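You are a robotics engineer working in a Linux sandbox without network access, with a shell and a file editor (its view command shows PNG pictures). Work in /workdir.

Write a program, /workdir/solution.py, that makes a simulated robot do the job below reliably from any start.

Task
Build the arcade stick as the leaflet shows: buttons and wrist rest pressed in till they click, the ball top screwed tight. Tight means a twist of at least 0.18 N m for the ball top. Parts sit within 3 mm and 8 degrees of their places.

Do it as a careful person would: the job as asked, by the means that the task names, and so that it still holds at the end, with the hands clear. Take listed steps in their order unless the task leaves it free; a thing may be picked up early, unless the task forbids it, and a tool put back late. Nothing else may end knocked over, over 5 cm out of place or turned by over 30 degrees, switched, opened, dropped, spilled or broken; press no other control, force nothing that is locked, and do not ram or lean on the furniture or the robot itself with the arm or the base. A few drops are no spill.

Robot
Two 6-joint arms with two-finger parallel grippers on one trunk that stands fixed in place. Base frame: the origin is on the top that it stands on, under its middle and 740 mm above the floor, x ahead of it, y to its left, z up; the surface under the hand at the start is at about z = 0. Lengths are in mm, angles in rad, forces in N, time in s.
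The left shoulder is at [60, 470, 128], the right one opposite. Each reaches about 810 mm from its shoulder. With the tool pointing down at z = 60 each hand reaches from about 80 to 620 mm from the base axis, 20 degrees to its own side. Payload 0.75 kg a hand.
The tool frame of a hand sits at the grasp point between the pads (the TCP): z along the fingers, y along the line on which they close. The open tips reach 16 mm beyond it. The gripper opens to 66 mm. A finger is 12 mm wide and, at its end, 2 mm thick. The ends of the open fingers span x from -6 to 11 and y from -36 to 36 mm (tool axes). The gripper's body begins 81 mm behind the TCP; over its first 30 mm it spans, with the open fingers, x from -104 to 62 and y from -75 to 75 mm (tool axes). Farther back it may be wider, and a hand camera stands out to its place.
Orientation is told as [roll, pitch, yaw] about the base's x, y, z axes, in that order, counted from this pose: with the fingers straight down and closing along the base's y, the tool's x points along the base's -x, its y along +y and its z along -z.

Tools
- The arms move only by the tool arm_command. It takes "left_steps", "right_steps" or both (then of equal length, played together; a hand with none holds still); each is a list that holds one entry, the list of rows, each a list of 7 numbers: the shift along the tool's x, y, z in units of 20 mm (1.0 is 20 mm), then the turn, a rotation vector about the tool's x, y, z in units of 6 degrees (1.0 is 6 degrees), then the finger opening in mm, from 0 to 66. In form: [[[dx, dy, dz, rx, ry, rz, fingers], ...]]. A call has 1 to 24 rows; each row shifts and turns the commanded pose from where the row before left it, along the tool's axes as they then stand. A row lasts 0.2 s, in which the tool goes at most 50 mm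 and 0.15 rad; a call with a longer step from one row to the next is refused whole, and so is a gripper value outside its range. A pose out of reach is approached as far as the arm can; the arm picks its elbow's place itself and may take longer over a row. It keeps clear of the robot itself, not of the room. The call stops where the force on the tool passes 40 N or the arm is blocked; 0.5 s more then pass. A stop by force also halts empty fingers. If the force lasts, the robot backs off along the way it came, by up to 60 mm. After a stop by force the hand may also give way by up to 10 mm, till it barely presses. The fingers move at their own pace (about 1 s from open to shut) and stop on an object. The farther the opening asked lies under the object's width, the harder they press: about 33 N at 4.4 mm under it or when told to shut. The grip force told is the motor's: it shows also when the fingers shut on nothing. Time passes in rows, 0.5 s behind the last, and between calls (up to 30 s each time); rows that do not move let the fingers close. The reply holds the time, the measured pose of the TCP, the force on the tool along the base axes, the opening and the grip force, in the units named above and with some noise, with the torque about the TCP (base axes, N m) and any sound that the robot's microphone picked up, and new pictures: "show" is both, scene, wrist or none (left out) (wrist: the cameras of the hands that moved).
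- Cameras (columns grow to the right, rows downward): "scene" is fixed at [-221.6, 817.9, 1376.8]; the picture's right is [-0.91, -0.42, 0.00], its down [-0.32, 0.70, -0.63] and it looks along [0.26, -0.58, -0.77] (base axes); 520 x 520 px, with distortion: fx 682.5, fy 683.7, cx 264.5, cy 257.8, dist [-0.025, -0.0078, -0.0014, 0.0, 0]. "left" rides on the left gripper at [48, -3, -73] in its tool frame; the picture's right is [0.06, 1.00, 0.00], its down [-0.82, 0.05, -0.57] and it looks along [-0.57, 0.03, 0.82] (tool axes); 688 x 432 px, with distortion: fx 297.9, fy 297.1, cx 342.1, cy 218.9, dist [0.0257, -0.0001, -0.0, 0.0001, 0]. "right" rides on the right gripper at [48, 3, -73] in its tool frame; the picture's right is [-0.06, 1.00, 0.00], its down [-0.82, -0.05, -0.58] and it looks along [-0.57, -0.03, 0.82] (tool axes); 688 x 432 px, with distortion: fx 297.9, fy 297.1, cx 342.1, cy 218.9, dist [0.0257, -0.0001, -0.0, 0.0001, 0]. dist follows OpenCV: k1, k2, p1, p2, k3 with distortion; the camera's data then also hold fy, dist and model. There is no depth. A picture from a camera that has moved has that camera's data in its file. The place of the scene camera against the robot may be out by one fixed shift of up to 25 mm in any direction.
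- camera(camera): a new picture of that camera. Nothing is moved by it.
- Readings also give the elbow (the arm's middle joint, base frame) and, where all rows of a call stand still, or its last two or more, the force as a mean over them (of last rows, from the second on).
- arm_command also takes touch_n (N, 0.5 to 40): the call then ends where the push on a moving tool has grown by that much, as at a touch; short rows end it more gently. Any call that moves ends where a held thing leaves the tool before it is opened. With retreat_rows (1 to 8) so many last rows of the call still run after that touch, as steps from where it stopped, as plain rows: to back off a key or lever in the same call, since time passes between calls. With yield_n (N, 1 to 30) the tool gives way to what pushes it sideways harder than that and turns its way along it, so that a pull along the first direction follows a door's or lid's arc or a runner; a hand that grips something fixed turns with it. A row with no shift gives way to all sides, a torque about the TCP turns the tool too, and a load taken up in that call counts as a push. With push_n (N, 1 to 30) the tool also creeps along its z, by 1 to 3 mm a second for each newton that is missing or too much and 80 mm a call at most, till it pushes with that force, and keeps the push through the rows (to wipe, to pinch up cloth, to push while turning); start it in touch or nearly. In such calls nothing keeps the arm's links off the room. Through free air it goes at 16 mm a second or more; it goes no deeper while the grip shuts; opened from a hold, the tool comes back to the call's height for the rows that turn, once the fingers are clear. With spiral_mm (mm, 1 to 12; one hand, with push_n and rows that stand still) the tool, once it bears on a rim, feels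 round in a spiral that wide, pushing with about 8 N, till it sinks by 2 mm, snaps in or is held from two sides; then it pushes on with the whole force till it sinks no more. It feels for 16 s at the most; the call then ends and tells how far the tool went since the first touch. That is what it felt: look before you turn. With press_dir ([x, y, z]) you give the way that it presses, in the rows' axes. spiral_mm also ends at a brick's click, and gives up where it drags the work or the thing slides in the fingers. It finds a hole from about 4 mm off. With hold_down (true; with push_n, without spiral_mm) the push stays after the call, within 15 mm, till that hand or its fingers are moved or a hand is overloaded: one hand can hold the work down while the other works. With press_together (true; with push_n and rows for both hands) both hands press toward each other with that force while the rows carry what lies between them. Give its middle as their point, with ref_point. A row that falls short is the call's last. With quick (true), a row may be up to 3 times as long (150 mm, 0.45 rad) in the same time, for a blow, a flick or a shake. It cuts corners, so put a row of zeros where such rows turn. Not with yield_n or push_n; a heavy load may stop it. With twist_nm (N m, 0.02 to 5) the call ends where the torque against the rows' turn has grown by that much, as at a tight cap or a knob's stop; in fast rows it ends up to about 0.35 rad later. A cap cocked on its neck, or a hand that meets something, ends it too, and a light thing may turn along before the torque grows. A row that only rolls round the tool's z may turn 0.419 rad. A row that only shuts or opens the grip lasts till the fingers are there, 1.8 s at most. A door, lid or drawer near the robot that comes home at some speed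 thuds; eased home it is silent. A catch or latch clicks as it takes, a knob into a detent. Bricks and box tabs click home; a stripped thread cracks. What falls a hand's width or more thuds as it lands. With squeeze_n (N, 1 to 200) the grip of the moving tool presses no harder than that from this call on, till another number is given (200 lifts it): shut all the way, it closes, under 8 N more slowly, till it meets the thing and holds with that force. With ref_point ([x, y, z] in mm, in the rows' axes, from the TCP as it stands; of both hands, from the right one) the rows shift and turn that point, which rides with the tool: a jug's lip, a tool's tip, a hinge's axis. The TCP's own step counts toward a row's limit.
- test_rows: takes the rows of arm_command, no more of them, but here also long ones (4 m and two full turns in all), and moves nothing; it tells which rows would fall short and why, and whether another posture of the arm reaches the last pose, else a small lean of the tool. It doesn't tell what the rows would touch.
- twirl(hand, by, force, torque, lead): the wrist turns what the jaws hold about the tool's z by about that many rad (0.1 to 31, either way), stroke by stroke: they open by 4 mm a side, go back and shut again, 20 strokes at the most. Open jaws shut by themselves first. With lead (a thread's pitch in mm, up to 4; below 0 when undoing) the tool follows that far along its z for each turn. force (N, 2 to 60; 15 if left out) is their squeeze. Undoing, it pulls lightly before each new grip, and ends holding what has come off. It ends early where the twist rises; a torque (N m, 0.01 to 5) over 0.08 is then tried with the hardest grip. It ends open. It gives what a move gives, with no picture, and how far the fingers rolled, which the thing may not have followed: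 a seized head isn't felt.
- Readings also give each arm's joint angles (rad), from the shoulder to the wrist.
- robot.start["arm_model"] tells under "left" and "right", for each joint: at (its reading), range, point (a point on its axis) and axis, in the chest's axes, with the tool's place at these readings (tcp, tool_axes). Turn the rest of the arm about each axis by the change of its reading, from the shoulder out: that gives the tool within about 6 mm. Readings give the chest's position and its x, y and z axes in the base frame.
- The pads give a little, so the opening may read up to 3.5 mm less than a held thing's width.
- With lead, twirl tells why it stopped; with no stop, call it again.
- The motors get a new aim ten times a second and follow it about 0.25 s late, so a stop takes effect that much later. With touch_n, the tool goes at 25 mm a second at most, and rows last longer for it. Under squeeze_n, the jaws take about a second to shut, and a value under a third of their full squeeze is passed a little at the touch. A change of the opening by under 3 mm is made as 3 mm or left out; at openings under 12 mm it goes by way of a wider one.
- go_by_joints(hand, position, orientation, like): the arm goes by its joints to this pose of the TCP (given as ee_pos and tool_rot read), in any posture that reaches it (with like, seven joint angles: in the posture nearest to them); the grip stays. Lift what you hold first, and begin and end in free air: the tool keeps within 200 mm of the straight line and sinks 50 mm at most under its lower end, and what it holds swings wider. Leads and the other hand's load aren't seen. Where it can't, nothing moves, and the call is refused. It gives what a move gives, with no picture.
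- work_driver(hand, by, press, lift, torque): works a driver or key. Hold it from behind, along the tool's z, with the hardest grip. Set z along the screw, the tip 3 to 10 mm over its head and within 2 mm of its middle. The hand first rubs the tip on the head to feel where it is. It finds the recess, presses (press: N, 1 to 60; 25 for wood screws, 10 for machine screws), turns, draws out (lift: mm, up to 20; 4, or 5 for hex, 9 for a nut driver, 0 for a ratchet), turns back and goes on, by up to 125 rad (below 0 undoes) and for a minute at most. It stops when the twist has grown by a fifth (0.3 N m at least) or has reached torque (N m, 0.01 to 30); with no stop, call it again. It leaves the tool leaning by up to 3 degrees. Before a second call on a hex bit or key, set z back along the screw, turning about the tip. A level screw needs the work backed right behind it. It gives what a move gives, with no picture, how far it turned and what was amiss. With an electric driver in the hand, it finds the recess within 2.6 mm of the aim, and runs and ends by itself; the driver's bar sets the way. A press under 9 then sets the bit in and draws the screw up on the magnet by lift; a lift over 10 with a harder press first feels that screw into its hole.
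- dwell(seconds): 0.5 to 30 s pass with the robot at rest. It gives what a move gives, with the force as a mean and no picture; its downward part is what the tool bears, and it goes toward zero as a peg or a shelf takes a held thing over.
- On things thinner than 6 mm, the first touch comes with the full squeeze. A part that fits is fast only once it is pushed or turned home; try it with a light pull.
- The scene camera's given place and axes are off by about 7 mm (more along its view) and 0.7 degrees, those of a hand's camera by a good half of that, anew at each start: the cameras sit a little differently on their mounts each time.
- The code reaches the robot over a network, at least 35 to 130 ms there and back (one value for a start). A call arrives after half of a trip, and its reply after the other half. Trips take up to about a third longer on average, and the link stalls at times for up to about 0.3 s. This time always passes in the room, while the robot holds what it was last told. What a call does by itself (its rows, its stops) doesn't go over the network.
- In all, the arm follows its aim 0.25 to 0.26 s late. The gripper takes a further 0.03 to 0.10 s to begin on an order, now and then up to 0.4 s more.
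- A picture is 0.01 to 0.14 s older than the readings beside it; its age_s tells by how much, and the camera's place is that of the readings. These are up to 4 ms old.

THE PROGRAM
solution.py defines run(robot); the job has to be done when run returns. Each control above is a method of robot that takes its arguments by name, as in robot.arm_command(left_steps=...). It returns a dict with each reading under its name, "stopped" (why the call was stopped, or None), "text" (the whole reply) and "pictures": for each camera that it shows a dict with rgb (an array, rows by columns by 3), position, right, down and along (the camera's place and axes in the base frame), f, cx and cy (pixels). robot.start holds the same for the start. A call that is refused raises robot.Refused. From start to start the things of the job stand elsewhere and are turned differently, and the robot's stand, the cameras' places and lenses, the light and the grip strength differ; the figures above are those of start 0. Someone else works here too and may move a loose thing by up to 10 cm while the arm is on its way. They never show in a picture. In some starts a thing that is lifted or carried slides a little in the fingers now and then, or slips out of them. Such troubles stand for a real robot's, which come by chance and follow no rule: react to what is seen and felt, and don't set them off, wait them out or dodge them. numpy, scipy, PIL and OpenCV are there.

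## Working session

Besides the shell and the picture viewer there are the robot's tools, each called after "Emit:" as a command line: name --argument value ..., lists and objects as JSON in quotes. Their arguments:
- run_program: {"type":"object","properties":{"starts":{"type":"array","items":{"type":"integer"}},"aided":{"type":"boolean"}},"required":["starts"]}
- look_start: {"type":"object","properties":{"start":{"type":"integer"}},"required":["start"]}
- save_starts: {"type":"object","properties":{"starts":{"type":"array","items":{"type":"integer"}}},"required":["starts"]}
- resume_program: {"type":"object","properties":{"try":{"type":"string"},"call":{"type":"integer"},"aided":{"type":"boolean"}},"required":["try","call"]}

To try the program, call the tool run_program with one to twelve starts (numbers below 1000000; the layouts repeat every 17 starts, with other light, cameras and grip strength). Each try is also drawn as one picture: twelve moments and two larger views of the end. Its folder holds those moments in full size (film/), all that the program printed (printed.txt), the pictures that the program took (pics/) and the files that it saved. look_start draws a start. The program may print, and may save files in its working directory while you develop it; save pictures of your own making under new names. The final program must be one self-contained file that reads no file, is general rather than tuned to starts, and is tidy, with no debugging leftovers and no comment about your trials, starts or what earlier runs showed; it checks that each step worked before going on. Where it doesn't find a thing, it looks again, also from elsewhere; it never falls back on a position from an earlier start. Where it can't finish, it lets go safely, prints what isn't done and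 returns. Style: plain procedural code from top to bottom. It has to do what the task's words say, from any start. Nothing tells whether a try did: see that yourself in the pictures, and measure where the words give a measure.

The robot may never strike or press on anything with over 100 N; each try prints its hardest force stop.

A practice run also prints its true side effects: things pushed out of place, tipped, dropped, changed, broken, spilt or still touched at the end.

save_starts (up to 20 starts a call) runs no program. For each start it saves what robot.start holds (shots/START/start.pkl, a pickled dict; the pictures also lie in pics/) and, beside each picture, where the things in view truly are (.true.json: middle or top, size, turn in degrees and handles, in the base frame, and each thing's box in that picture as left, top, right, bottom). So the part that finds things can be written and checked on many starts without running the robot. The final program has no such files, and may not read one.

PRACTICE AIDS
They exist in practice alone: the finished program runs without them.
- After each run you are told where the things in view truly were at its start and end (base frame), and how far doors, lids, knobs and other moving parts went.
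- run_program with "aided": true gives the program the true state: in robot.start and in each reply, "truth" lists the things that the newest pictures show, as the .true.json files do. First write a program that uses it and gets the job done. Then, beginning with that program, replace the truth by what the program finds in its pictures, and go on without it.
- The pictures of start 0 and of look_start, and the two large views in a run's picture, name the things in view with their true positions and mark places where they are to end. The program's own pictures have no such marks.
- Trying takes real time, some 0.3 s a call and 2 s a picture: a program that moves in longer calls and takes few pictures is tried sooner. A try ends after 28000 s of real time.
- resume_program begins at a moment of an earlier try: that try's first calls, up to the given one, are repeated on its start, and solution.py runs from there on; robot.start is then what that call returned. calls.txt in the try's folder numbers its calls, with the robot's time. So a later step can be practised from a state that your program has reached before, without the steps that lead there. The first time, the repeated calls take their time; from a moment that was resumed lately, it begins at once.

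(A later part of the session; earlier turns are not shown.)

```bash
cd /workdir && cat dev/src/55_room.py dev/src/60_survey.py
```

```text
# ---------------------------------------------------------------- room for the hands

LEAFLET_HALF, LEAFLET_DEPTH, LEAFLET_HEIGHT = 210.0, 195.0, 265.0
# Margins round things, in cells of the map.
MARGINS = (0, 1, 2, 3, 5, 8)
WAYPOINTS = {"right": (290, -230, 100), "left": (290, 150, 100)}


def map_clutter(views, case):
    """A height map of what is not part of the job, and how far to the right the wall stands."""
    wood, paper, known = np.zeros((3, *MAP_SHAPE), np.float32)
    for view in views:
        image, clear = level_map(view, colours(view), 0.0)
        red, green, blue = image.transpose(2, 0, 1) + 2
        clear &= np.linalg.norm(MAP_SPOTS - view["camera"][:3, 3], axis=2) < 2.3 * view["camera"][2, 3]
        wood += clear & (blue < 0.73 * red) & (blue > 0.45 * red) & (green > 0.8 * red) & (green > 50)
        paper += clear & (blue > 0.74 * red) & (green > 0.88 * red) & (green > 90)
        known += clear
    other = (wood < 0.3 * known) | (known == 0)
    other &= ~(np.abs(carry(inverse(case), MAP_SPOTS)[..., :2]) < CASE_HALF + 25).all(axis=2)
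    other = cv2.medianBlur(other.astype(np.uint8), 11)
    for operation, size in ((cv2.MORPH_OPEN, 19), (cv2.MORPH_CLOSE, 31)):
        other = cv2.morphologyEx(other, operation, np.ones((size, size), np.uint8))
    heights = other * np.clip(cv2.distanceTransform(other, cv2.DIST_L2, 5) * MAP_CELL * 5 - 90, 20, 120)

    def foot(along, across):
        beyond = np.maximum(np.abs(along - 25) - 25, np.abs(across) - LEAFLET_HALF)
        return [1.0 * (beyond < 0), 1.0 * (beyond > 0) * (beyond < 15) * (along < 30) - (beyond < 0)]

    score, leaflet = best_placement([paper / (known + 0.1), wood / (known + 0.1)], foot, 235, range(-40, 41))
    if score > 800:
        along, across, _ = carry(inverse(leaflet), MAP_SPOTS).transpose(2, 0, 1)
        under = (along > 0) & (along < LEAFLET_DEPTH) & (np.abs(across) < LEAFLET_HALF + 3)
        heights[(along > -90) & (along < LEAFLET_DEPTH) & (np.abs(across) < LEAFLET_HALF + 90) & (paper > 0)] = 0
        heights[(along > -90) & (along < 0) & (np.abs(across) < LEAFLET_HALF + 40)] = 0
        heights = np.where(under, np.minimum(2 * along + 8, LEAFLET_HEIGHT), heights)
    strip = (np.abs(MAP_SPOTS[0, :, 0] - 330) < 110)
    bare = wood[:, strip].sum(axis=1) > 0.5 * known[:, strip].sum(axis=1)
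    wall = max(-MAP_SPOTS[np.argmax(np.convolve(bare, np.ones(5), "valid") == 5), 0, 1], 590.0)
    # The robot's post leans back from its foot.
    xs, ys = MAP_SPOTS[..., 0], MAP_SPOTS[..., 1]
    heights[np.hypot(xs, ys) < 46] = 120
    heights[((xs < 15) & (np.abs(ys) < 25)) | (ys < 5 - wall)] = 600
    return heights, wall


def map_heights(world, without=None):
    """Height maps of all things but one part, widened by each of the margins."""
    heights = world["clutter"].copy()

    def add(frame, corners, top):
        cells = (carry(frame, corners)[:, :2] - MAP_CORNER) / MAP_CELL
        polygon = cv2.convexHull(np.round(16 * cells).astype(np.int32))
        patch = cv2.fillConvexPoly(np.zeros(MAP_SHAPE, np.uint8), polygon, 1, shift=4)
        heights[patch > 0] = np.maximum(heights[patch > 0], top)

    add(world["case"], BOX_CORNERS, CASE_TOP)
    add(world["case"], LEVER + 4 * spokes(8), CASE_TOP + SHAFT_HEIGHT)
    add(world["board"], np.sign(BOX_CORNERS) * BOARD_HALF, 2 * BOARD_HALF[2])
    for peg in (-1, 1):
        add(world["board"], 5 * spokes(8) + (peg * PEG_SPACING, 0, 0), PEG_TOP)
    for part in world["parts"]:
        frame = world["case"] @ pose(part["seat"]) if part["built"] else part["frame"]
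        if part is not without and frame is not None:
            points = carry(frame, CLOUDS[part["kind"]])
            for top in np.unique(np.ceil(points[:, 2] / 4) * 4)[-3:]:
                add(pose(), points[points[:, 2] > top - 4], min(top, points[:, 2].max()))
    discs = [cv2.getStructuringElement(cv2.MORPH_ELLIPSE, (2 * cells + 1,) * 2) for cells in MARGINS]
    return [cv2.dilate(heights, disc) for disc in discs]


def hand_points(opening):
    """Points on the hand's hull in the tool frame."""
    points = []
    for back, side, along, out in product((0, 6, 12, 20, 28, 38, 50, 65, 80), (1, -1), (0, 0.5, 1), (0, 1)):
        points.append(((1 - along) * (-1.5 - 0.36 * back) + along * (8.1 + 0.25 * back),
                       side * (opening / 2 + (2.7 + 0.4 * back if out else 0.1 * back)), 15.8 - back))
    for xs, ys, zs in (((-60, -30, 0, 31, 62), (-75, -50, -25, 0, 25, 50, 75), (-81, -111)),
                       ((-104, -82), (-50, -25, 0, 25, 50), (-95, -130)), ((40, 66), (-22, 0, 22), (-62,)),
                       ((-55, 55), (-45, 45), (-150, -200, -240))):
        points += product(xs, ys, zs)
    return np.array(points, float)


def clearance(heights, points):
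    """How far the lowest of these points lies above a height map."""
    cells = np.clip(np.round((points[:, :2] - MAP_CORNER) / MAP_CELL).astype(int), 0, np.array(MAP_SHAPE[::-1]) - 1)
    return (points[:, 2] - heights[cells[:, 1], cells[:, 0]]).min()


def room_for(maps, points):
    """How many of the margins fit between these points and the things on the table."""
    return sum(clearance(heights, points) > 0 for heights in maps)


def lifted(arm, frame, height):
    """A pose raised to a height, and drawn in or out as far as the arm's reach needs."""
    reach = wrist_reach(arm, frame) * (1, 1, 0)
    inward = unit(reach) * np.sign(340 - np.linalg.norm(reach))
    for back in range(0, 160, 8):
        goal = shifted(frame, max(height - frame[2, 3], 0) * UP + back * inward)
        if posture(arm, goal) is not None:
            return goal
    return None


def way_is_free(arm, heights, points, start, end):
    """Whether these points of the hand clear a height map, within reach, all the way between two poses."""
    joints = [posture(arm, frame) + arm["offsets"] for frame in (start, end)]
    for frame in path_between(arm, *joints, 15.0):
        wrist = wrist_reach(arm, frame)
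        if (clearance(heights, carry(frame, points)) < 10
                or np.linalg.norm(wrist) > REACH + 10 or np.hypot(*wrist[:2]) < 90):
            return False
    return True


def travel(world, arm, goal, part=None):
    """Takes the hand, with the part that it holds, up, across and down to a pose, no higher than it must."""
    maps, points, start = map_heights(world, part), hand_points(max(arm["width"], arm["grip"])), tool_pose(arm)
    if part is not None:
        points = np.vstack([points, carry(part["hold"], hull(part["kind"]))])
    if posture(arm, goal) is None or clearance(maps[0], carry(goal, points)) <= 0:
        return False
    waypoint = pose(WAYPOINTS[arm["name"]], tool_axes(0.0))
    # Where the start or the goal is too tight for a wide margin at the sides, the hand goes higher instead.
    for heights, via, height in product((maps[-2], maps[0] + 30), ([], [waypoint]),
                                        range(int(min(start[2, 3], goal[2, 3])), 340, 15)):
        stops = [lifted(arm, frame, height) for frame in [start, *via, goal]]
        if (all(stop is not None for stop in stops)
                and all(way_is_free(arm, heights, points, *leg) for leg in zip(stops, stops[1:]))):
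            for stop in stops + [goal]:
                if not np.allclose(stop, start, atol=0.01) and not move(arm, stop, 20.0 if stop is goal else 35.0):
                    withdraw(arm, 30 * UP)
                    return False
                start = stop
            return True
    return False


# ---------------------------------------------------------------- looking round

# Places of the tool (x, y, z, yaw, pitch) from which each camera surveys its part of the table.
LOOKOUTS = {
    "right": [(350, -180, 270, -1.2, 0.35), (350, -110, 270, -1.2, 0.35), (210, -250, 270, -1.2, 0.35),
              (150, -250, 270, -0.6, 0.35), (210, -110, 270, 0.0, 0.35), (210, -320, 270, 0.6, 0.35)],
    "left": [(280, 240, 270, -0.6, 0.35), (280, 170, 270, 0.0, 0.35), (210, 100, 270, 0.0, 0.6),
             (210, 30, 270, 0.6, 0.35)],
}
VARIATIONS = (0.0, 1.0, -1.0)
PARKING = {"right": (300, -440, 250), "left": (280, 400, 260)}


def park(arm):
    rise(arm)
    move(arm, pose(PARKING[arm["name"]], tool_axes(0.0)))


def rise(arm):
    """Raises a hand that is low to the height for travel."""
    goal = lifted(arm, tool_pose(arm), TRAVEL_HEIGHT)
    if tool_pose(arm)[2, 3] < TRAVEL_HEIGHT - 15 and goal is not None:
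        move(arm, goal, 25)


def facing(arm, spot, axes, distance):
    """The tool's pose with these axes at which its camera looks at a spot from a distance."""
    return pose(spot - axes @ (arm["mount"][:3, 3] + distance * arm["mount"][:3, 2]), axes)


def sweep(arm, variation=0.0):
    """Views from all of an arm's lookouts, which a variation moves and turns."""
    views = []
    rise(arm)
    for x, y, z, yaw, pitch in LOOKOUTS[arm["name"]]:
        place = (x + 30 * variation, y - 25 * variation, z - 30 * abs(variation))
        goal = lifted(arm, pose(place, tool_axes(yaw + 0.7 * variation, pitch)), 0.0)
        if goal is not None and move(arm, goal):
            views.append(look(arm))
    return views


def balance_colours(arm, views):
    """Takes the camera's colour cast from the wood of the table."""
    seen = []
    for view in views:
        image, known = level_map(view, view["picture"]["rgb"], 0.0)
        seen.append(image[known & (np.abs(MAP_SPOTS[..., :2] - (260, -180)) < (180, 320)).all(axis=2)].astype(float))
    seen = np.vstack(seen) + 1
    wood = seen[(seen[:, 0] > 1.1 * seen[:, 2]) & (seen[:, 1] > 0.72 * seen[:, 0]) & (seen[:, 1] > 60)]
    arm["gains"] = np.array([1.13, 1.0, 0.72]) / np.median(wood / wood[:, 1:2], axis=0)


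def look_at_case(arm, case, count):
    """Looks at the case from postures that differ as much as they can."""
    options, taken, views = [], [arm["joints"]], []
    turns = product(np.arange(-2.2, 1.9, 0.4), (-0.45, -0.2, 0.1, 0.4), (-0.2, 0.2))
    for (yaw, pitch, roll), distance in product(turns, (230, 290, 360)):
        spot = case[:3, 3] + 25 * np.array([np.cos(yaw), np.sin(yaw), 0])
        goal = facing(arm, spot, tool_axes(yaw, pitch, roll), distance)
        x, y, z = goal[:3, 3]
        if z > TRAVEL_HEIGHT - 15 and 100 < x < 400 and np.hypot(x, y) > 170:
            joints = posture(arm, goal)
            if joints is not None and abs(joints[5]) < 2.0 and joints[2] < 2.3:
                options.append((goal, joints))
    while options and len(views) < count:
        novelty = [np.linalg.norm((joints - taken) * (2, 2, 2, 2, 2, 1), axis=1).min() for _, joints in options]
        goal, joints = options[np.argmax(novelty)]
        taken.append(joints)
        move(arm, goal)
        views.append(look(arm))
    return views


def match_case(arms, views, case):
    """Matches the case's edges in the views, the surest first, calibrating as it goes."""
    for view in sorted(views, key=lambda view: np.linalg.norm(project(view, case[:3, 3]) - (344, 170))):
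        if view.get("tried") or not inside(np.ones((432, 688), bool), project(view, case[:3, 3]))[0]:
            continue
        fit, view["tried"] = seek_case(view, case), True
        if fit is not None:
            view["edges"] = fit[1]
            if not any("edges" in other for other in views if other is not view):
                case = flat_pose(fit[0][0, 3], fit[0][1, 3], CASE_TOP, yaw_of(fit[0]))
            case = calibrate(arms, views, case)
    return case


def survey(right, left):
    """Looks the table over with both hands and calibrates them; gives the views and the case's pose."""
    for arm in (right, left):
        renew_aim(arm)
    park(left)
    for _ in range(4):
        views, case = [], None
        for arm in (right, left):
            arm["offsets"] = np.zeros(6)
            own = sweep(arm)
            calibrate_mount(arm, own)
            balance_colours(arm, own)
            case = guess_case(own) if case is None else case
            own += look_at_case(arm, case, 3)
            park(arm)
            calibrate_mount(arm, own)
            views += own
            case = match_case([right] if arm is right else [right, left], views, case)
        # A last look with the first hand shows whether the case stood still throughout.
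        views += look_at_case(right, case, 1)
        views[-1]["fingers"] = find_finger_edges(views[-1], 2)
        case = match_case([right, left], views, case)
        matched = [view for view in views if "edges" in view]
        if ("edges" in views[-1] and all(sum(view["arm"] is arm for view in matched) > 1 for arm in (right, left))
                and all(np.mean(misses(view, view["edges"], frame=case) ** 2) < 3.5 for view in matched)):
            return views, case
        print("The views of the case do not agree; looking again.")
    raise Unfinished("the case was not found")


def look_down_at(world, arm, spot, count):
    """Views of a spot from above, with the hand turned another way for each."""
    options, views, yaws = [], [], []
    for yaw, pitch, distance in product(YAWS[::2], (0.5, 0.25, 0.0, -0.3), (230, 300)):
        goal = facing(arm, spot, tool_axes(yaw, pitch), distance)
        cost = ease(arm, goal)
        if cost is not None:
            options.append((cost + 6 * (0.5 - pitch), yaw, goal))
    maps = map_heights(world)
    for _, yaw, goal in sorted(options, key=lambda option: option[0]):
        if (len(views) < count and all(abs(wrapped(yaw - other)) > 0.9 for other in yaws)
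                and room_for(maps[-1:], carry(goal, hand_points(OPEN)) - 15 * UP) and travel(world, arm, goal)):
            yaws.append(yaw)
            views.append(look(arm))
    return views


def follow_case(world, views):
    """Keeps track of the case in views that should show it; tells whether one of them did."""
    points = carry(world["case"], case_edges()[0])
    views = [view for view in views if inside(clear_of_fingers(view), project(view, points)).mean() > 0.4]
    for anew in (False, True):
        guess = guess_case(views) if anew and views else world["case"]
        for view in views:
            fit = seek_case(view, guess, world["parts"])
            if fit is not None:
                if np.abs(carry(fit[0], BOX_CORNERS) - carry(world["case"], BOX_CORNERS))[:, :2].max() > 5:
                    world["case"] = flat_pose(fit[0][0, 3], fit[0][1, 3], CASE_TOP, yaw_of(fit[0]))
                return True
    return False


def make_way(world, arm):
    """Parks the other arm."""
    other = world["left"] if arm is world["right"] else world["right"]
    goal = pose(PARKING[other["name"]], tool_axes(0.0))
    if np.linalg.norm((tool_pose(other) - goal)[:3, 3]) > 20 and not travel(world, other, goal):
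        park(other)


def look_all_over(world, variation):
    """Finds the case and the loose parts afresh with both hands; tells whether the case was seen."""
    views = []
    for arm in (world["left"], world["right"]):
        make_way(world, arm)
        arm["grip"] = OPEN
        views += sweep(arm, variation)
    seen = follow_case(world, views[::-1])
    world["board"] = find_board(world, views)
    loose = [part for part in world["parts"] if not part["built"]]
    for part in loose:
        part["frame"], part["blocked"] = None, []
    find_parts(world, views, loose)
    return seen


def find_case_again(world):
    """Looks for a case that is no longer where it was."""
    if not any(look_all_over(world, variation) for variation in VARIATIONS):
        raise Unfinished("the case was not found again")
    world["case lost"] = False


def look_at_spots(world, part, spots, count):
    """Looks for a part from above each of the spots."""
    views = []
    for spot in spots:
        arm = world["right"] if spot[1] < 60 - 0.35 * spot[0] else world["left"]
        make_way(world, arm)
        arm["grip"] = OPEN
        views += look_down_at(world, arm, spot, count)
    follow_case(world, views)
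    find_parts(world, views, [part])


def search(world, part):
    """Looks for a part round where it was last seen, then all over the table, close by the case and from elsewhere."""
    if "last seen" in part:
        look_at_spots(world, part, [part["last seen"]], 2)
    for variation in VARIATIONS:
        if part["frame"] is None:
            look_all_over(world, variation)
        if part["frame"] is None:
            ways = spokes(4) @ turn(0.5 * variation * UP).T
            look_at_spots(world, part, carry(world["case"], ways * (170, 130, 0)) * (1, 1, 0), 2)
    if part["frame"] is None:
        raise Unfinished(f"the {part['name']} was not found")
```

```bash
cd /workdir && cat dev/src/70_handle.py dev/src/75_ball.py
```

```text
# ---------------------------------------------------------------- taking parts and setting them down

# For each kind: the point on its axis that is gripped, where that point lies in the tool frame,
# and how far the hand may lean when it builds the part in.
GRIPS = {
    "arcade button": (5.0, (3.0, 0, 10.5), 0.46),
    "menu button": (5.0, (3.0, 0, 10.5), 0.46),
    "wrist rest": (2.7, (3.0, 0, 11.5), 0.05),
    "sleeve": (7.0, (3.0, 0, 10.0), 0.2),
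    "dust disc": (0.0, (3.0, 0, 11.5), 0.2),
    "ball top": (0.0, (0.0, 0, 7.0), 0.07),
}
YAWS = np.radians(np.arange(-180, 180, 15))
PITCHES = (0.0, -0.15, 0.15, -0.3, 0.3, -0.45, 0.45, -0.6, 0.6, -0.75, 0.75)
# The most that a part may lean in the fingers and still be stood up when it is set down.
RIGHTABLE = 1.0
HOVER = 45.0
# Where the closed fingers end, in the tool frame.
CLOSED_TIPS = np.array([3.3, 0.0, 15.8])
# What it costs to have room for only so many of the margins.
CRAMPED = (np.inf, 12, 6, 3, 1.5, 0.5, 0)


def is_endwise(kind, hold):
    """Whether a part is held by its ends."""
    return kind != "ball top" and abs(hold[1, 2]) > 0.7


def toward_hand(kind, frame, axes):
    """A part's pose, told end for end where it is the same both ways and its top points away from the hand."""
    flip = kind in ("sleeve", "dust disc") and frame[:3, 2] @ axes[:, 2] > 0
    return frame @ np.diag([-1.0, 1, -1, 1]) if flip else frame


def grasp_pose(kind, frame, axes):
    """The tool's pose, with these axes, that grips a resting part."""
    along, point, _ = GRIPS[kind]
    along *= not is_endwise(kind, axes.T @ frame[:3, :3])
    tool = pose(carry(toward_hand(kind, frame, axes), along * UP) - axes @ point, axes)
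    floor = carry(frame, CLOUDS[kind])[:, 2].min()
    if kind == "dust disc":
        floor = -np.inf if abs(floor - PEG_SHOULDER) < 4 or floor > CASE_TOP + 15 else floor - 1.3
    elif floor > CASE_TOP - 20:
        floor = max(floor, CASE_TOP)
    return shifted(tool, max(floor + 1.0 - carry(tool, [TIP_FRONT, TIP_REAR])[:, 2].min(), 0) * UP)


def breadth(kind, hold):
    """How wide a part is between the fingers."""
    return np.ptp(CLOUDS[kind] @ hold[1, :3])


def backed(tool, distance):
    """A tool's pose drawn back along its fingers."""
    return tool @ pose(-distance * UP)


def lean_of(hold):
    """The hand's pitch at which the part that it holds is upright."""
    return np.arctan2(hold[0, 2], -hold[2, 2])


def upright_axes(hold, yaw):
    """The tool's axes, at a yaw, at which the part that it holds is upright."""
    return turn(yaw * UP) @ turn_onto(TOOL_DOWN @ hold[:3, 2], UP) @ TOOL_DOWN


def can_build(world, arm, kind, hold, allowance=0.0):
    """Whether a part can be built in as this hand holds it."""
    return arm is world["right"] and angle_between(hold[:3, 2], -UP) < GRIPS[kind][2] + allowance


def ease(arm, tool):
    """A cost for the wrist's turn from the middle of its range and for stretching; None out of reach."""
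    joints = posture(arm, tool)
    return None if joints is None else 0.25 * joints[5] ** 2 + 3 * max(0.6 - joints[2], 0)


def plan_grasp(world, part):
    """The best grasp of a part: the arm, the tool's axes and the opening; None if there is none."""
    kind, frame, maps, best = part["kind"], part["frame"], map_heights(world, part), (130, None)
    way = frame[:3, 0] if kind == "wrist rest" else frame[:3, 2]
    quarters = (0, 2) if kind in ("wrist rest", "ball top") else range(4)
    yaws = YAWS if np.hypot(*way[:2]) < 0.04 else np.arctan2(way[1], way[0]) + np.pi / 2 * np.array(quarters)
    pitches = PITCHES[:3] if kind == "wrist rest" else PITCHES
    for arm, yaw, pitch in product((world["right"], world["left"]), yaws, pitches):
        axes = tool_axes(yaw, pitch)
        tool = grasp_pose(kind, frame, axes)
        costs = [ease(arm, place) for place in (tool, backed(tool, HOVER))]
        if None in costs:
            continue
        hold = inverse(tool) @ toward_hand(kind, frame, axes)
        failures = sum(np.abs(tool - other).max() < 12 and angle_between(axes[:, 0], other[:3, 0]) < 0.6
                       for other in part["blocked"])
        cost = max(costs) + 4 * abs(pitch) + 8 * failures
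        if not can_build(world, arm, kind, hold):
            lean = abs(lean_of(hold))
            cost += 35 if is_endwise(kind, hold) else 5 + 8 * max(lean - 0.7, 0) + 10 * (lean > RIGHTABLE)
        for gap in (20, 14, 9):
            opening = breadth(kind, hold) + gap
            points = np.vstack([carry(backed(tool, back), hand_points(wide))
                                for back, wide in ((0, opening), (HOVER / 2, opening), (HOVER, OPEN))])
            # Where no grasp has room by the map, the one that lacks the least is felt for.
            room = room_for(maps, points)
            total = cost + 0.1 * (20 - gap) + (CRAMPED[room] if room else 45 - 2 * clearance(maps[0], points))
            if total < best[0]:
                best = (total, (arm, axes, opening))
    return best[1]


def hand_view(view):
    """A view with its camera told in the tool frame."""
    return dict(view, camera=view["mount"], blocks=(), held=True)


def measure_hold(view, part):
    """Where a part sits in the fingers, from a view of that hand and where it sat before; None if it is not seen."""
    kind, best = part["kind"], (0.45, None)
    slack = {"wrist rest": (5, 0.3, 2, 0, 2, 1), "ball top": (5, 0.5, 2, 0, 0, 0)}.get(kind, (5, 0.5, 2, 0, 4, 0))
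    for shift in ((0, 0, 0), (0, 0, 4), (4, 0, 0), (-4, 0, 0)):
        guess = shifted(part["hold"], shift)
        fitted, ((fit, shown),) = fit_part([hand_view(view)], part, guess, slack, (12, 8, 5, 3, 2))
        if fit / (shown + 3) > best[0] + 0.03:
            best = (fit / (shown + 3), fitted)
        if best[0] > 0.75:
            break
    return best[1]


def see_part(world, view, part):
    """A resting part's pose as a close view shows it, or None where it is not about where it was."""
    mark_blocks(world, [view])
    kind, before, best = part["kind"], part["frame"], (0.0, None)
    for floor in floors_under(world, part, before):
        frame = pose(lying(kind, before[:3, 3], floor, before[:3, 2])[:3, 3], before[:3, :3])
        frame = fit_part([view], part, frame, (10, 10, 0, 0, 0, 10 * has_heading(kind, frame)), (24, 16, 10, 6))[0]
        mark, frame = judge([view], part, frame)
        mark -= 0.3 if np.linalg.norm((frame - before)[:2, 3]) < 3 else 0.55
        if mark > best[0]:
            best = (mark, frame)
    return best[1]


def ball_turn(view, before, frame):
    """The ball's axes from the hole that a view shows, or else from how far it has rolled off its side."""
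    hole = find_hole(view, frame[:3, 3])[1]
    if hole is not None:
        return turn_onto(UP, -hole)
    return turn(np.cross(UP, (frame - before)[:3, 3]) / BALL * (before[2, 2] < 0.95)) @ before[:3, :3]


def look_closely(world, arm, part, axes):
    """A resting part's pose as the hand sees it from just above its grasp, or None."""
    tool = grasp_pose(part["kind"], part["frame"], axes)
    for aside in (40, 20, 0) if part["kind"] == "sleeve" and part["frame"][2, 2] > 0.7 else (0, 30):
        if travel(world, arm, backed(tool, HOVER) @ pose((aside, 0, 0))):
            view = look(arm)
            frame = see_part(world, view, part)
            if frame is not None and part["kind"] == "ball top":
                return pose(frame[:3, 3], ball_turn(view, part["frame"], frame))
            if frame is not None:
                return frame
    part["blocked"].append(tool)
    return None


def still_holds(arm, part):
    """Whether a part is still between the fingers; if not, notes where it was lost and opens them."""
    if part["hold"] is None:
        return False
    width = breadth(part["kind"], part["hold"])
    if arm["width"] < 0.55 * width or "left the tool" in (arm["reply"]["stopped"] or ""):
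        print(f"The {part['name']} slipped out of the fingers.")
        part["hold"], part["last seen"] = None, tool_pose(arm)[:3, 3] * (1, 1, 0)
        set_grip(arm, width + 9)
    return part["hold"] is not None


def pick(world, arm, part, axes, opening):
    """Looks at a part from close by, takes it and lifts it; tells whether the hand has it."""
    kind, before, arm["grip"] = part["kind"], part["frame"], OPEN
    part["last seen"], part["frame"] = before[:3, 3], look_closely(world, arm, part, axes)
    frame = part["frame"]
    if frame is None:
        return False
    if np.linalg.norm((frame - before)[:3, 3]) > 9 or angle_between(frame[:3, 2], before[:3, 2]) > 0.35:
        # It is not as the grasp was planned for.
        return False
    if has_heading(kind, frame):
        axes = frame[:3, :3] @ before[:3, :3].T @ axes
    tool, arm["grip"] = grasp_pose(kind, frame, axes), opening
    if posture(arm, tool) is None:
        return False
    near = move(arm, backed(tool, HOVER - 5), 15) and move(arm, backed(tool, 7), 5, touch_n=12)
    if near and settle(arm, tool, 0.9, 4):
        set_grip(arm, 0)
        hold = inverse(tool_pose(arm)) @ toward_hand(kind, frame, axes)
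        if -6 < arm["width"] - breadth(kind, hold) < 2.5:
            part["hold"], part["frame"] = shifted(hold, (0, -hold[1, 3], 0)), None
            withdraw(arm, 30 * UP)
            return still_holds(arm, part)
        set_grip(arm, opening)
    part["blocked"].append(tool)
    withdraw(arm, HOVER * -axes[:, 2])
    return False


def drag_clear(world, arm, part, axes):
    """Drags the wrist rest aside by its pad if the fingers have no room round it; tells whether that was needed."""
    frame, maps, points = part["frame"], map_heights(world, part), hand_points(2 * REST_HALF[1] + 9)
    tool = grasp_pose(part["kind"], frame, axes)
    rooms = {aside: room_for(maps[:4], carry(tool @ pose((0, aside, 0)), points)) for aside in (0, 20, -20, 35, -35)}
    aside = max(rooms, key=rooms.get)
    if rooms[0] > 1 or aside == 0 or frame[2, 3] > CASE_TOP:
        return False
    on_pad, arm["grip"] = pose(carry(frame, REST_HALF[2] * UP) - axes @ CLOSED_TIPS, axes), 0.0
    if travel(world, arm, shifted(on_pad, HOVER * UP)) and move(arm, shifted(on_pad, 6 * UP), 5, touch_n=12):
        lower(arm, on_pad, 3.5, -6.5)
        push_along(arm, [(0, aside / 12)] * 16, push_n=5)
    withdraw(arm, HOVER * UP)
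    part["last seen"], part["frame"] = frame[:3, 3], None
    return True


def fetch(world, part):
    """Takes a part with the hand that suits it; gives that arm, or None."""
    if part["frame"] is None:
        return None
    grasp = plan_grasp(world, part)
    if grasp is None:
        part["last seen"], part["frame"] = part["frame"][:3, 3], None
        return None
    arm, axes, opening = grasp
    make_way(world, arm)
    if part is world["rest"] and drag_clear(world, arm, part, axes):
        return None
    return arm if pick(world, arm, part, axes, opening) else None


def resting_axes(kind, hold, yaw):
    """The tool's axes, at a yaw, that stand a held part up, or else lay it as a step toward that."""
    lean, most = lean_of(hold), max(PITCHES)
    if is_endwise(kind, hold):
        return tool_axes(yaw)
    if abs(lean) < most and abs(hold[1, 2]) < 0.3:
        return upright_axes(hold, yaw)
    if kind != "ball top" and abs(lean) > RIGHTABLE:
        lean -= np.sign(lean) * np.pi / 2
    return tool_axes(yaw, np.clip(lean, -most, most))


def can_go_on(world, part, frame):
    """Whether a part that is left at this pose stands upright or can be turned farther that way by its next grasp."""
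    tilt = angle_between(toward_hand(part["kind"], frame, TOOL_DOWN)[:3, 2], UP)
    if tilt < 0.4:
        return True
    grasp = plan_grasp(world, dict(part, frame=frame, blocked=[]))
    if grasp is None:
        return False
    hold = grasp[1].T @ toward_hand(part["kind"], frame, grasp[1])[:3, :3]
    return not is_endwise(part["kind"], hold) and abs(lean_of(hold)) < max(tilt - 0.55, 0.2)


def plan_setting(world, arm, part):
    """The tool's pose that rests its part on a free patch of the table within the right hand's reach."""
    kind, hold, maps, options = part["kind"], part["hold"], map_heights(world, part), []
    free, clear_of_tall = (cv2.distanceTransform(np.uint8(maps[0] <= height), cv2.DIST_L2, 5) * MAP_CELL
                           for height in (0, 30))
    cost = (np.linalg.norm(MAP_SPOTS - tool_pose(arm)[:3, 3], axis=2) / 100
            - np.minimum(free, 80) / 10 - np.minimum(clear_of_tall, 130) / 20)[::8, ::8].ravel()
    spots, hand = MAP_SPOTS[::8, ::8].reshape(-1, 3), hand_points(arm["width"] + 20)
    usable = (free[::8, ::8].ravel() > 22) & (spots[:, 0] > 130) & (spots[:, 1] > -440)
    for one, reach in ((world["right"], 520), (arm, 560)):
        away = np.linalg.norm((spots - one["points"][1])[:, :2], axis=1)
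        usable &= (away < reach) & (away > 230)
    for index, yaw in product(np.flatnonzero(usable)[np.argsort(cost[usable])][:80], YAWS[::2]):
        axes = resting_axes(kind, hold, yaw)
        frame = lying(kind, spots[index], 0.3, axes @ hold[:3, 2])
        tool = pose(frame[:3, 3] - axes @ hold[:3, 3], axes)
        tool = shifted(tool, max(0.5 - carry(tool, hand[hand[:, 2] > 0])[:, 2].min(), 0) * UP)
        total = cost[index] + CRAMPED[room_for(maps, carry(tool, hand))]
        if kind == "wrist rest":
            total += CRAMPED[room_for(maps, carry(tool @ hold, hull(kind)) + UP)]
        costs = [ease(arm, place) for place in (tool, shifted(tool, 30 * UP))] if total < np.inf else [None]
        if None not in costs:
            options.append((total + max(costs), tool))
    tools = [tool for _, tool in sorted(options, key=lambda option: option[0])]
    return next((tool for tool in tools[:60] if can_go_on(world, part, tool @ hold)), tools[0] if tools else None)


def set_down(world, arm, part):
    """Rests a held part on the table, as nearly upright as the hand can, and lets go."""
    kind, seen = part["kind"], measure_hold(look(arm), part)
    part["hold"] = part["hold"] if seen is None else seen
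    tool = plan_setting(world, arm, part)
    if tool is None or not travel(world, arm, shifted(tool, 25 * UP), part):
        return
    if move(arm, shifted(tool, 5 * UP), 5, touch_n=10):
        lower(arm, tool, 2.5, 0.0)
    if still_holds(arm, part):
        frame = tool_pose(arm) @ part["hold"]
        if kind != "ball top" and frame[2, 2] > 0.9:
            frame[:3, :3] = turn_onto(frame[:3, 2], UP) @ frame[:3, :3]
        part["frame"], part["hold"], part["blocked"] = frame, None, []
        set_grip(arm, arm["width"] + 5)
    set_grip(arm, arm["grip"] + 12)
    withdraw(arm, HOVER * -tool[:3, 2])


def put_away(world, arm, part):
    """Frees a hand of the part that it may still hold."""
    for _ in range(3):
        if still_holds(arm, part):
            set_down(world, arm, part)
    if part["hold"] is not None:
        raise Unfinished(f"the {part['name']} could not be set down")


# ---------------------------------------------------------------- the ball's hole

# Where the right hand holds the ball out, and how the left hand is turned to look at it.
SHOWING = pose((330, 0, 260), tool_axes(np.radians(60), -1.0))
PEERING = tool_axes(np.radians(-120), -1.0)


def find_hole(view, centre):
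    """How clearly a view shows the ball's hole, a dark spot with red all round it, and its direction or None."""
    red, green, _ = colours(view).transpose(2, 0, 1) + 6
    toward = turn_onto(UP, unit(view["camera"][:3, 3] - centre))
    grid = np.radians(np.array(list(product(np.arange(-66, 67, 1.5), repeat=2))))
    grid = grid[np.hypot(*grid.T) < np.radians(66)]
    frames = toward @ Rotation.from_rotvec(np.column_stack([grid, np.zeros(len(grid))])).as_matrix()

    def ring(image, radius):
        points = centre + np.einsum("nij,kj->nki", frames, radius * spokes(12) + 16.0 * UP)
        return sample(image, project(view, points).reshape(len(frames), -1, 2))

    dark = np.log(np.hstack([ring(red, 0.8), ring(red, 1.8)]).mean(axis=1))
    score = (np.log(np.sort(ring(red, 4.3))[:, 1]) - dark) * (np.sort(ring(red / green, 4.3))[:, 2] > 1.3)
    if score.max() < 0.25:
        return 0.0, None
    near = frames[:, :, 2] @ frames[score.argmax(), :, 2] > np.cos(0.2)
    weights = near * np.maximum(score - 0.5 * score.max(), 0)
    return score.max(), unit(weights @ frames[:, :, 2])


def inspect_ball(world, part):
    """Shows the held ball to the left camera and notes which way its hole points; tells whether that was seen."""
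    right, left, found = world["right"], world["left"], []
    left["grip"] = OPEN
    if not (travel(world, right, SHOWING, part) and still_holds(right, part)
            and travel(world, left, facing(left, SHOWING[:3, 3], PEERING, 185))):
        return False
    view = look(right)
    seen = measure_hold(view, part)
    part["hold"] = part["hold"] if seen is None else seen
    found.append(find_hole(hand_view(view), part["hold"][:3, 3]))
    for roll in (0.0, 2.0, -2.0):
        if move(right, SHOWING @ pose(axes=turn(roll * UP))) and still_holds(right, part):
            view, guess = look(left), tool_pose(right) @ part["hold"]
            ball, ((fit, _),) = fit_part([view], part, guess, (15, 15, 15, 0, 0, 0), (28, 18, 10, 6, 3, 2))
            score, hole = find_hole(view, ball[:3, 3])
            if fit > 15 and hole is not None:
                found.append((score, tool_pose(right)[:3, :3].T @ hole))
    make_way(world, right)
    if not still_holds(right, part):
        return False
    best = max(found, key=lambda entry: entry[0])[1]
    # An unseen hole may lie under a finger.
    hole = unit(np.array([0.0, 1.0, -0.3])) if best is None else unit(
        sum(score * way for score, way in found if way is not None and angle_between(way, best) < 0.2))
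    part["hold"][:3, :3] = turn_onto(UP, -hole)
    return best is not None
```

```bash
cd /workdir && cat dev/src/80_build.py dev/src/85_screw.py dev/src/90_run.py
```

```text
# ---------------------------------------------------------------- building

# For each kind: how far above its seat it first meets the case or the lever, and where it is let go.
HEIGHTS = {"arcade button": (16.2, 10.0), "menu button": (16.2, 10.0), "wrist rest": (7.0, 0.5),
           "sleeve": (37.0, 4.0), "dust disc": (37.0, 8.0), "ball top": (10.0, 0.0)}
CLICKING = ("arcade button", "menu button", "wrist rest")
# How far above its seat a button stands when it is cocked in its hole.
COCKED = 8.0
# How the wrist rest is brought to its recess, in the tool frame: drawn back, with its far end dipping.
REST_APPROACH = pose((7, 0, 0), turn((0, 0.03, 0)))


def see_case(world, view, parts):
    """The case's pose as a close view shows it, or None where it is not about where it was."""
    case, edges, share = fit_case(view, world["case"], (12, 8, 5, 3, 2, 2), parts)
    near = np.linalg.norm(carry(case, BOX_CORNERS) - carry(world["case"], BOX_CORNERS), axis=1).max() < 9
    return case if near and share > 0.58 and len(edges[0]) > 40 else None


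def release_room(maps, part, tool):
    """How high over its seat a part is let go, so that the fingers clear its neighbours, and their room there."""
    kind, lowest = part["kind"], HEIGHTS[part["kind"]][1]
    for height in (lowest, lowest + 1.5, lowest + 3) if kind in GROOVES else (lowest,):
        room = room_for(maps, carry(shifted(tool, height * UP), hand_points(breadth(kind, part["hold"]) + 8)))
        if room > 0:
            break
    return height, room


def seat_options(world, part):
    """The poses of the right hand that would hold a part in its seat, the best first."""
    arm, kind, hold, maps, options = world["right"], part["kind"], part["hold"], map_heights(world, part), []
    (entry, lowest), yaws, view = HEIGHTS[kind], YAWS, make_view(arm, arm["lens"])
    clear = clear_of_fingers(view) & ~cover(view, [(kind, view["tool"] @ hold)])
    points, _, names = case_edges()
    points = points[~np.isin(names, [other["edges"] for other in world["parts"] if other["built"]])]
    if kind == "wrist rest":
        yaws = yaw_of(world["case"]) - yaw_of(pose(axes=upright_axes(hold, 0.0)) @ hold) + np.array([0, np.pi])
    for yaw in yaws:
        axes = upright_axes(hold, yaw)
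        tool = pose(carry(world["case"], part["seat"]) - axes @ hold[:3, 3], axes)
        (release, room), cost = release_room(maps, part, tool), ease(arm, shifted(tool, (entry + 25) * UP))
        if room > 0 and cost is not None:
            camera = shifted(tool, (entry + 15) * UP) @ arm["mount"]
            shown = inside(clear, project(view, carry(world["case"], points), camera))
            options.append((cost + release - lowest + CRAMPED[min(room + 2, 6)] - min(shown.sum(), 180) / 45, tool))
    return [tool for _, tool in sorted(options, key=lambda option: option[0])]


def line_up(world, part):
    """Carries a part over its seat and looks at both; gives the tool's pose that seats it, or None."""
    arm, kind, unseen = world["right"], part["kind"], 0
    for attempt in range(4):
        options = seat_options(world, part)
        if not options:
            return None
        tool = options[min(2 * attempt, len(options) - 1)]
        arrived = travel(world, arm, shifted(tool, (HEIGHTS[kind][0] + 15 + 25 * unseen) * UP), part)
        if not still_holds(arm, part):
            return None
        if not arrived:
            continue
        view = look(arm)
        hold = measure_hold(view, part)
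        if hold is None:
            return None
        part["hold"], case = hold, see_case(world, view, world["parts"])
        if not can_build(world, arm, kind, hold, 0.06):
            return None
        if case is not None:
            axes = turn_onto(tool[:3, :3] @ hold[:3, 2], UP) @ tool[:3, :3]
            if kind == "wrist rest":
                axes = turn(UP * wrapped(2 * (yaw_of(case) - yaw_of(pose(axes=axes) @ hold))) / 2) @ axes
            return pose(carry(case, part["seat"]) - axes @ hold[:3, 3], axes)
        unseen += 1
        if unseen == 2:
            world["case lost"] = True
            return None
    return None


def feel_for_seat(arm):
    """Pushes a part that bears on a rim down; where it does not give, the hand feels round for the seat."""
    before = tool_pose(arm)[2, 3]
    push_along(arm, [(0, 0)] * 4, push_n=8)
    if before - tool_pose(arm)[2, 3] > 3:
        push_along(arm, [(0, 0)] * 6, push_n=8)
    else:
        push_along(arm, [(0, 0)] * 2, push_n=8, spiral_mm=4)


def slide_in(arm):
    """Works the far end of the wrist rest into the recess, then slides it along until the recess's end stops it."""
    wiggle, start = [(0, 1.5), (0, 1.5), (0, -2), (0, -2), (0, -2), (0, 1.5), (0, 1.5)], tool_pose(arm)
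    push_along(arm, [(0, 0)] * 3 + wiggle + [(-2, 0)] * 6, push_n=5)
    for slid in range(12, 30, 3):
        if arm["force"] @ start[:3, 0] > 16 or slid + (inverse(start) @ tool_pose(arm))[0, 3] > 15:
            break
        push_along(arm, [(-1.5, 0)] * 2, push_n=5)
    push_along(arm, [(2, 0)] * 3 + wiggle + [(0, 0)], push_n=5)


def insert(world, part, tool):
    """Lowers a lined-up part into its seat and, if it goes in, lets go."""
    arm, entry = world["right"], HEIGHTS[part["kind"]][0]
    release = release_room(map_heights(world, part), part, tool)[0]
    start = tool @ REST_APPROACH if part is world["rest"] else tool
    move(arm, shifted(start, (entry + 12) * UP), 15)
    settle(arm, shifted(start, (entry + 4) * UP), 0.3)
    down = lower(arm, start, entry + 1.5, release)
    if part is world["rest"]:
        slide_in(arm)
    elif not down and still_holds(arm, part):
        feel_for_seat(arm)
    if not still_holds(arm, part) or tool_pose(arm)[2, 3] - tool[2, 3] > release + 2.2:
        withdraw(arm, (entry + 15) * UP)
        return
    set_grip(arm, arm["width"] + 9)
    part["hold"] = None
    withdraw(arm, (tool[2, 3] + entry + 30 - tool_pose(arm)[2, 3]) * UP)


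def wears_sleeve(view, case):
    """Whether the bright steel collar below the lever's stud is covered, and so darker than the case."""
    lever, shade = case @ pose(LEVER), log_shade(view)
    ways = spokes(36)[spokes(36) @ unit(carry(inverse(lever), view["camera"][:3, 3]) * (1, 1, 0)) > -0.3]
    collar, top = (sample(shade, project(view, carry(lever, ring))) for ring in (4 * ways + 25 * UP, 19 * spokes(24)))
    return collar.mean() < np.median(top)


def is_seated(world, view, part):
    """Whether a view shows a part in its seat, where a button may also stand cocked."""
    case = see_case(world, view, [dict(other, built=True) if other is part else other for other in world["parts"]])
    if case is None:
        return False
    world["case close by"], view["blocks"], best = case, (), 0.4
    if part["kind"] == "sleeve":
        return wears_sleeve(view, case)
    for height in (0.0, COCKED) if part["kind"] in GROOVES else (max(part["proud"], 0),):
        seat = case @ pose(part["seat"] + height * UP)
        slack, spans = ((2, 2, 2, 10, 10, 0), (14, 9)) if height == COCKED else ((3, 3, 1, 0, 0, 0), ())
        if part is world["rest"]:
            slack, spans = (10, 10, 0.5, 0, 0, 0), (24, 12)
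        frame, ((fit, shown),) = fit_part([view], part, seat, slack, (*spans, 6, 4, 2.5))
        if shown > 10 and best < min(fit / shown, 0.5) and np.linalg.norm((frame - seat)[:3, 3]) < 3:
            part["proud"], best = height, fit / shown
    return best > 0.4


def in_own_seat(world, part):
    """Whether a part that was found lies upright at its seat."""
    return np.linalg.norm(part["frame"][:3, 3] - carry(world["case"], part["seat"])) < 8 and part["frame"][2, 2] > 0.9


def level_disc(world):
    """Strokes down a dust disc that may hang askew on the lever, with a finger on each side of the sleeve."""
    arm = world["right"]
    axes = turn_onto(tool_pose(arm)[:3, 2], -UP) @ tool_pose(arm)[:3, :3]
    tool, arm["grip"] = pose(carry(world["case"], LEVER) - axes @ CLOSED_TIPS, axes), 17.0
    over_it = move(arm, shifted(tool, 50 * UP), 15) and settle(arm, shifted(tool, 45 * UP), 0.8)
    if over_it and not lower(arm, tool, 42.5, 20.0):
        push_along(arm, [(0, 0)] * 2, push_n=3, spiral_mm=3)
    withdraw(arm, 35 * UP)
    set_grip(arm, OPEN)


def clicked(arm):
    """Whether a part has been heard to snap home."""
    return any("snap" in sound or "click" in sound for sound in arm["heard"])


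def press(world, part):
    """Presses the part below the hand home with the closed fingers; tells whether it clicked."""
    arm = world["right"]
    if clicked(arm):
        return True
    spot = carry(world["case close by"], part["seat"] + CLOUDS[part["kind"]][:, 2].max() * UP)
    axes = tool_pose(arm)[:3, :3]
    tool = pose(spot - axes @ CLOSED_TIPS, axes)
    set_grip(arm, 0)
    top, most = 1.5 * part["proud"], 33 if part is world["rest"] else 22
    if move(arm, shifted(tool, (top + 12) * UP), 10) and settle(arm, shifted(tool, (top + 4) * UP), 0.8, 4):
        for depth in np.arange(-top, 20, 1.6):
            if clicked(arm) or not move(arm, shifted(tool, -depth * UP), 2, False) or arm["force"][2] > most:
                break
    withdraw(arm, 35 * UP)
    return clicked(arm)


# ---------------------------------------------------------------- screwing the ball on

# The wrist's angles at the start and at the end of a stroke.
STROKE_START, STROKE_END = -2.6, 2.1
# The thread's pitch, and how far above its seat the ball lies on the thread's start.
THREAD_PITCH, THREAD_START = 1.0, 5.3
# How many turns more than the thread has are tried.
LOST_TURNS = 10
# The twist beyond the wrist's friction to which the ball is turned, in N m: half as much again as tight.
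TIGHT = 0.27
# How the ball is held once it is on its thread.
CENTRED = pose((0, 0, 7), TOOL_DOWN)


def twist(arm, hold, angle, **options):
    """Turns the hand clockwise about the ball, along the thread if it grips; tells whether nothing stopped it."""
    ball, sink = forward(arm, arm["aim"])[0] @ hold, THREAD_PITCH / (2 * np.pi) * (arm["grip"] == 0)
    frames = [ball @ pose(-share * sink * UP, turn(-share * UP)) @ inverse(hold)
              for share in np.linspace(0, angle, int(abs(angle) / (0.25 if hold is CENTRED else 0.14)) + 2)]
    arm["aim"] = solve_joints(arm, frames[-1], arm["aim"] + angle * np.eye(6)[5])
    return send(arm, rows_along(frames, arm["grip"]) + still_rows(arm, 1), **options)


def stroke(arm, part, hold, frictions):
    """Turns the gripped ball on by a stroke and lets go; tells whether its twist showed it to be tight."""
    before, shown = arm["joints"][5], 0
    if twist(arm, hold, max(STROKE_END - before, 0.1), twist_nm=0.12):
        frictions.append(arm["twist"])
    else:
        for _ in range(14):
            if shown < 2 and arm["width"] > 30 and arm["joints"][5] < STROKE_END + 0.7:
                twist(arm, hold, 0.05)
                part["twist"] = arm["twist"] - max(np.median(frictions), 0.05)
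                shown = shown + 1 if part["twist"] > TIGHT else 0
    part["proud"] -= THREAD_PITCH * (arm["joints"][5] - before) / (2 * np.pi)
    set_grip(arm, 48)
    return shown == 2


def set_on_stud(world, part, tool):
    """Lowers the lined-up ball onto the stud and, if it goes on, gives it a first turn and lets go."""
    arm, entry, hold = world["right"], HEIGHTS["ball top"][0], part["hold"]
    part["proud"] = 0.0
    move(arm, shifted(tool, (entry + 12) * UP))
    for aside in (0 * UP, 0 * UP, *1.4 * spokes(4)):
        place = shifted(tool, aside)
        settle(arm, shifted(place, (entry + 4) * UP), 0.3)
        if lower(arm, place, entry + 1.5, 0.0, 10.0) or not still_holds(arm, part):
            break
        if tool_pose(arm)[2, 3] - tool[2, 3] < THREAD_START + 2:
            part["hold"], part["proud"] = None, THREAD_START
            stroke(arm, part, hold, [0.05])
            break
        move(arm, shifted(place, (entry + 7) * UP), 3, False)
    withdraw(arm, 35 * UP)


def see_ball(view, part, middle):
    """The middle of the ball on the lever, whose height is known, as a view shows it; None if it is not seen."""
    ball, ((fit, shown),) = fit_part([view], part, pose(middle), (8, 8, 3, 0, 0, 0), (24, 14, 8, 4, 2))
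    return at_height(view, project(view, ball[:3, 3]), middle[2])[0] if fit > 0.3 * shown > 3 else None


def screw_home(world, part):
    """Screws the ball below the hand on, gripping it anew by sight for each stroke; tells whether it is tight."""
    arm, frictions, tight = world["right"], [0.05], False
    spot = carry(world["case close by"], part["seat"])
    upright = turn_onto(tool_pose(arm)[:3, 2], -UP) @ tool_pose(arm)[:3, :3]
    joints = posture(arm, pose(spot + 40 * UP, upright))
    axes = turn(((arm["joints"] if joints is None else joints)[5] - STROKE_START) * UP) @ upright
    move(arm, pose(spot + 40 * UP, axes))
    for _ in range(16):
        middle = see_ball(look(arm), part, spot + max(part["proud"], 0) * UP)
        if middle is None or not settle(arm, pose(middle + CENTRED[2, 3] * UP, axes), 0.7, 8):
            break
        spot[:2] = middle[:2]
        set_grip(arm, 0)
        tight = stroke(arm, part, CENTRED, frictions)
        if tight:
            break
        if arm["adrift"]:
            withdraw(arm, 30 * UP)
        twist(arm, CENTRED, STROKE_START - arm["joints"][5])
    set_grip(arm, OPEN)
    withdraw(arm, 35 * UP)
    if part["proud"] < -LOST_TURNS * THREAD_PITCH and not tight:
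        raise Unfinished("the ball top turns on without getting tight")
    return tight and part["proud"] < 1


# ---------------------------------------------------------------- the job

def install(world, part):
    """Puts the part that the right hand holds in its seat; tells whether it left the hand there."""
    arm, is_ball = world["right"], part["kind"] == "ball top"
    if is_ball and not (inspect_ball(world, part) and can_build(world, arm, "ball top", part["hold"], 0.06)):
        return False
    tool = line_up(world, part)
    if tool is not None:
        (set_on_stud if is_ball else insert)(world, part, tool)
    return part["hold"] is None and np.hypot(*(tool_pose(arm)[:3, 3] - carry(world["case"], part["seat"]))[:2]) < 30


def make_fast(world, part):
    """Makes sure that a part lies in its seat, and presses or screws it home; tells whether it is built in."""
    arm, kind = world["right"], part["kind"]
    seat = carry(world["case"], part["seat"])
    make_way(world, arm)
    set_grip(arm, OPEN)
    places = [pose(seat + 65 * UP + aside * axes[:, 0], axes)
              for aside in (0, 30) for axes in map(tool_axes, YAWS[::3])]
    places = sorted((place for place in places if ease(arm, place) is not None), key=lambda place: ease(arm, place))
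    over_it, efforts = np.linalg.norm(tool_pose(arm)[:3, 3] - seat) < 90, 0
    for place in [None] * int(over_it) + places[:5:2]:
        if place is not None and not travel(world, arm, place):
            continue
        if is_seated(world, look(arm), part):
            if screw_home(world, part) if kind == "ball top" else kind not in CLICKING or press(world, part):
                return True
            efforts, arm["grip"] = efforts + 1, OPEN
            if efforts == 2 and kind != "ball top":
                break
        elif kind == "dust disc":
            level_disc(world)
    part["last seen"] = seat
    return False


def build_in(world, part):
    """Takes a part, by way of the table where it must change hands or be righted, and builds it in."""
    world["right"]["heard"].clear()
    for attempt in range(18):
        if world["case lost"]:
            find_case_again(world)
        elif attempt % 6 == 5:
            # What keeps failing may be another thing that looks like the part.
            look_all_over(world, VARIATIONS[-1 - attempt // 6])
        if part["frame"] is None:
            search(world, part)
            if in_own_seat(world, part) and make_fast(world, part):
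                return
            if in_own_seat(world, part) and part["kind"] not in CLICKING:
                part["frame"] = None
                continue
        on_top = [other for other in world["parts"] if part is world["rest"] and other is not part
                  and other["frame"] is not None and beyond_edge(part["frame"], REST_HALF, other["frame"][:3, 3]) < 2]
        taken = on_top[0] if on_top else part
        arm = fetch(world, taken)
        if arm is None:
            continue
        if taken is part and can_build(world, arm, part["kind"], part["hold"]) and install(world, part):
            if make_fast(world, part):
                return
        put_away(world, arm, taken)
    raise Unfinished(f"the {part['name']} could not be built in")


def look_round(world):
    """Calibrates the arms and maps the table."""
    views, world["case"] = survey(world["right"], world["left"])
    world["clutter"], wall = map_clutter(views, world["case"])
    world["right"]["elbow limit"] = wall - 90
    world["board"] = find_board(world, views)
    find_parts(world, views, world["parts"])


def let_go(arm):
    """Opens a hand, low over whatever is under it if it still holds a part, and parks it."""
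    if arm["grip"] == 0 and arm["width"] > 5:
        move(arm, shifted(tool_pose(arm), (17 - tool_pose(arm)[2, 3]) * UP), 5, touch_n=8)
    set_grip(arm, OPEN)
    withdraw(arm, 30 * UP)
    park(arm)


def run(robot):
    """Builds the arcade stick, and says so or says what is not done."""
    parts = list_parts()
    world = {"right": make_arm(robot, "right"), "left": make_arm(robot, "left"), "case lost": False, "parts": parts,
             "rest": next(part for part in parts if part["kind"] == "wrist rest")}
    try:
        look_round(world)
        for part in parts:
            build_in(world, part)
            part["built"], part["frame"] = True, None
    except (Unfinished, robot.Refused) as trouble:
        print(f"Stopped: {trouble}. Not built in: {', '.join(part['name'] for part in parts if not part['built'])}.")
    else:
        print(f"The arcade stick is built. The ball top is tight at {parts[-1]['twist']:.2f} N m.")
    for arm in (world["right"], world["left"]):
        let_go(arm)
```

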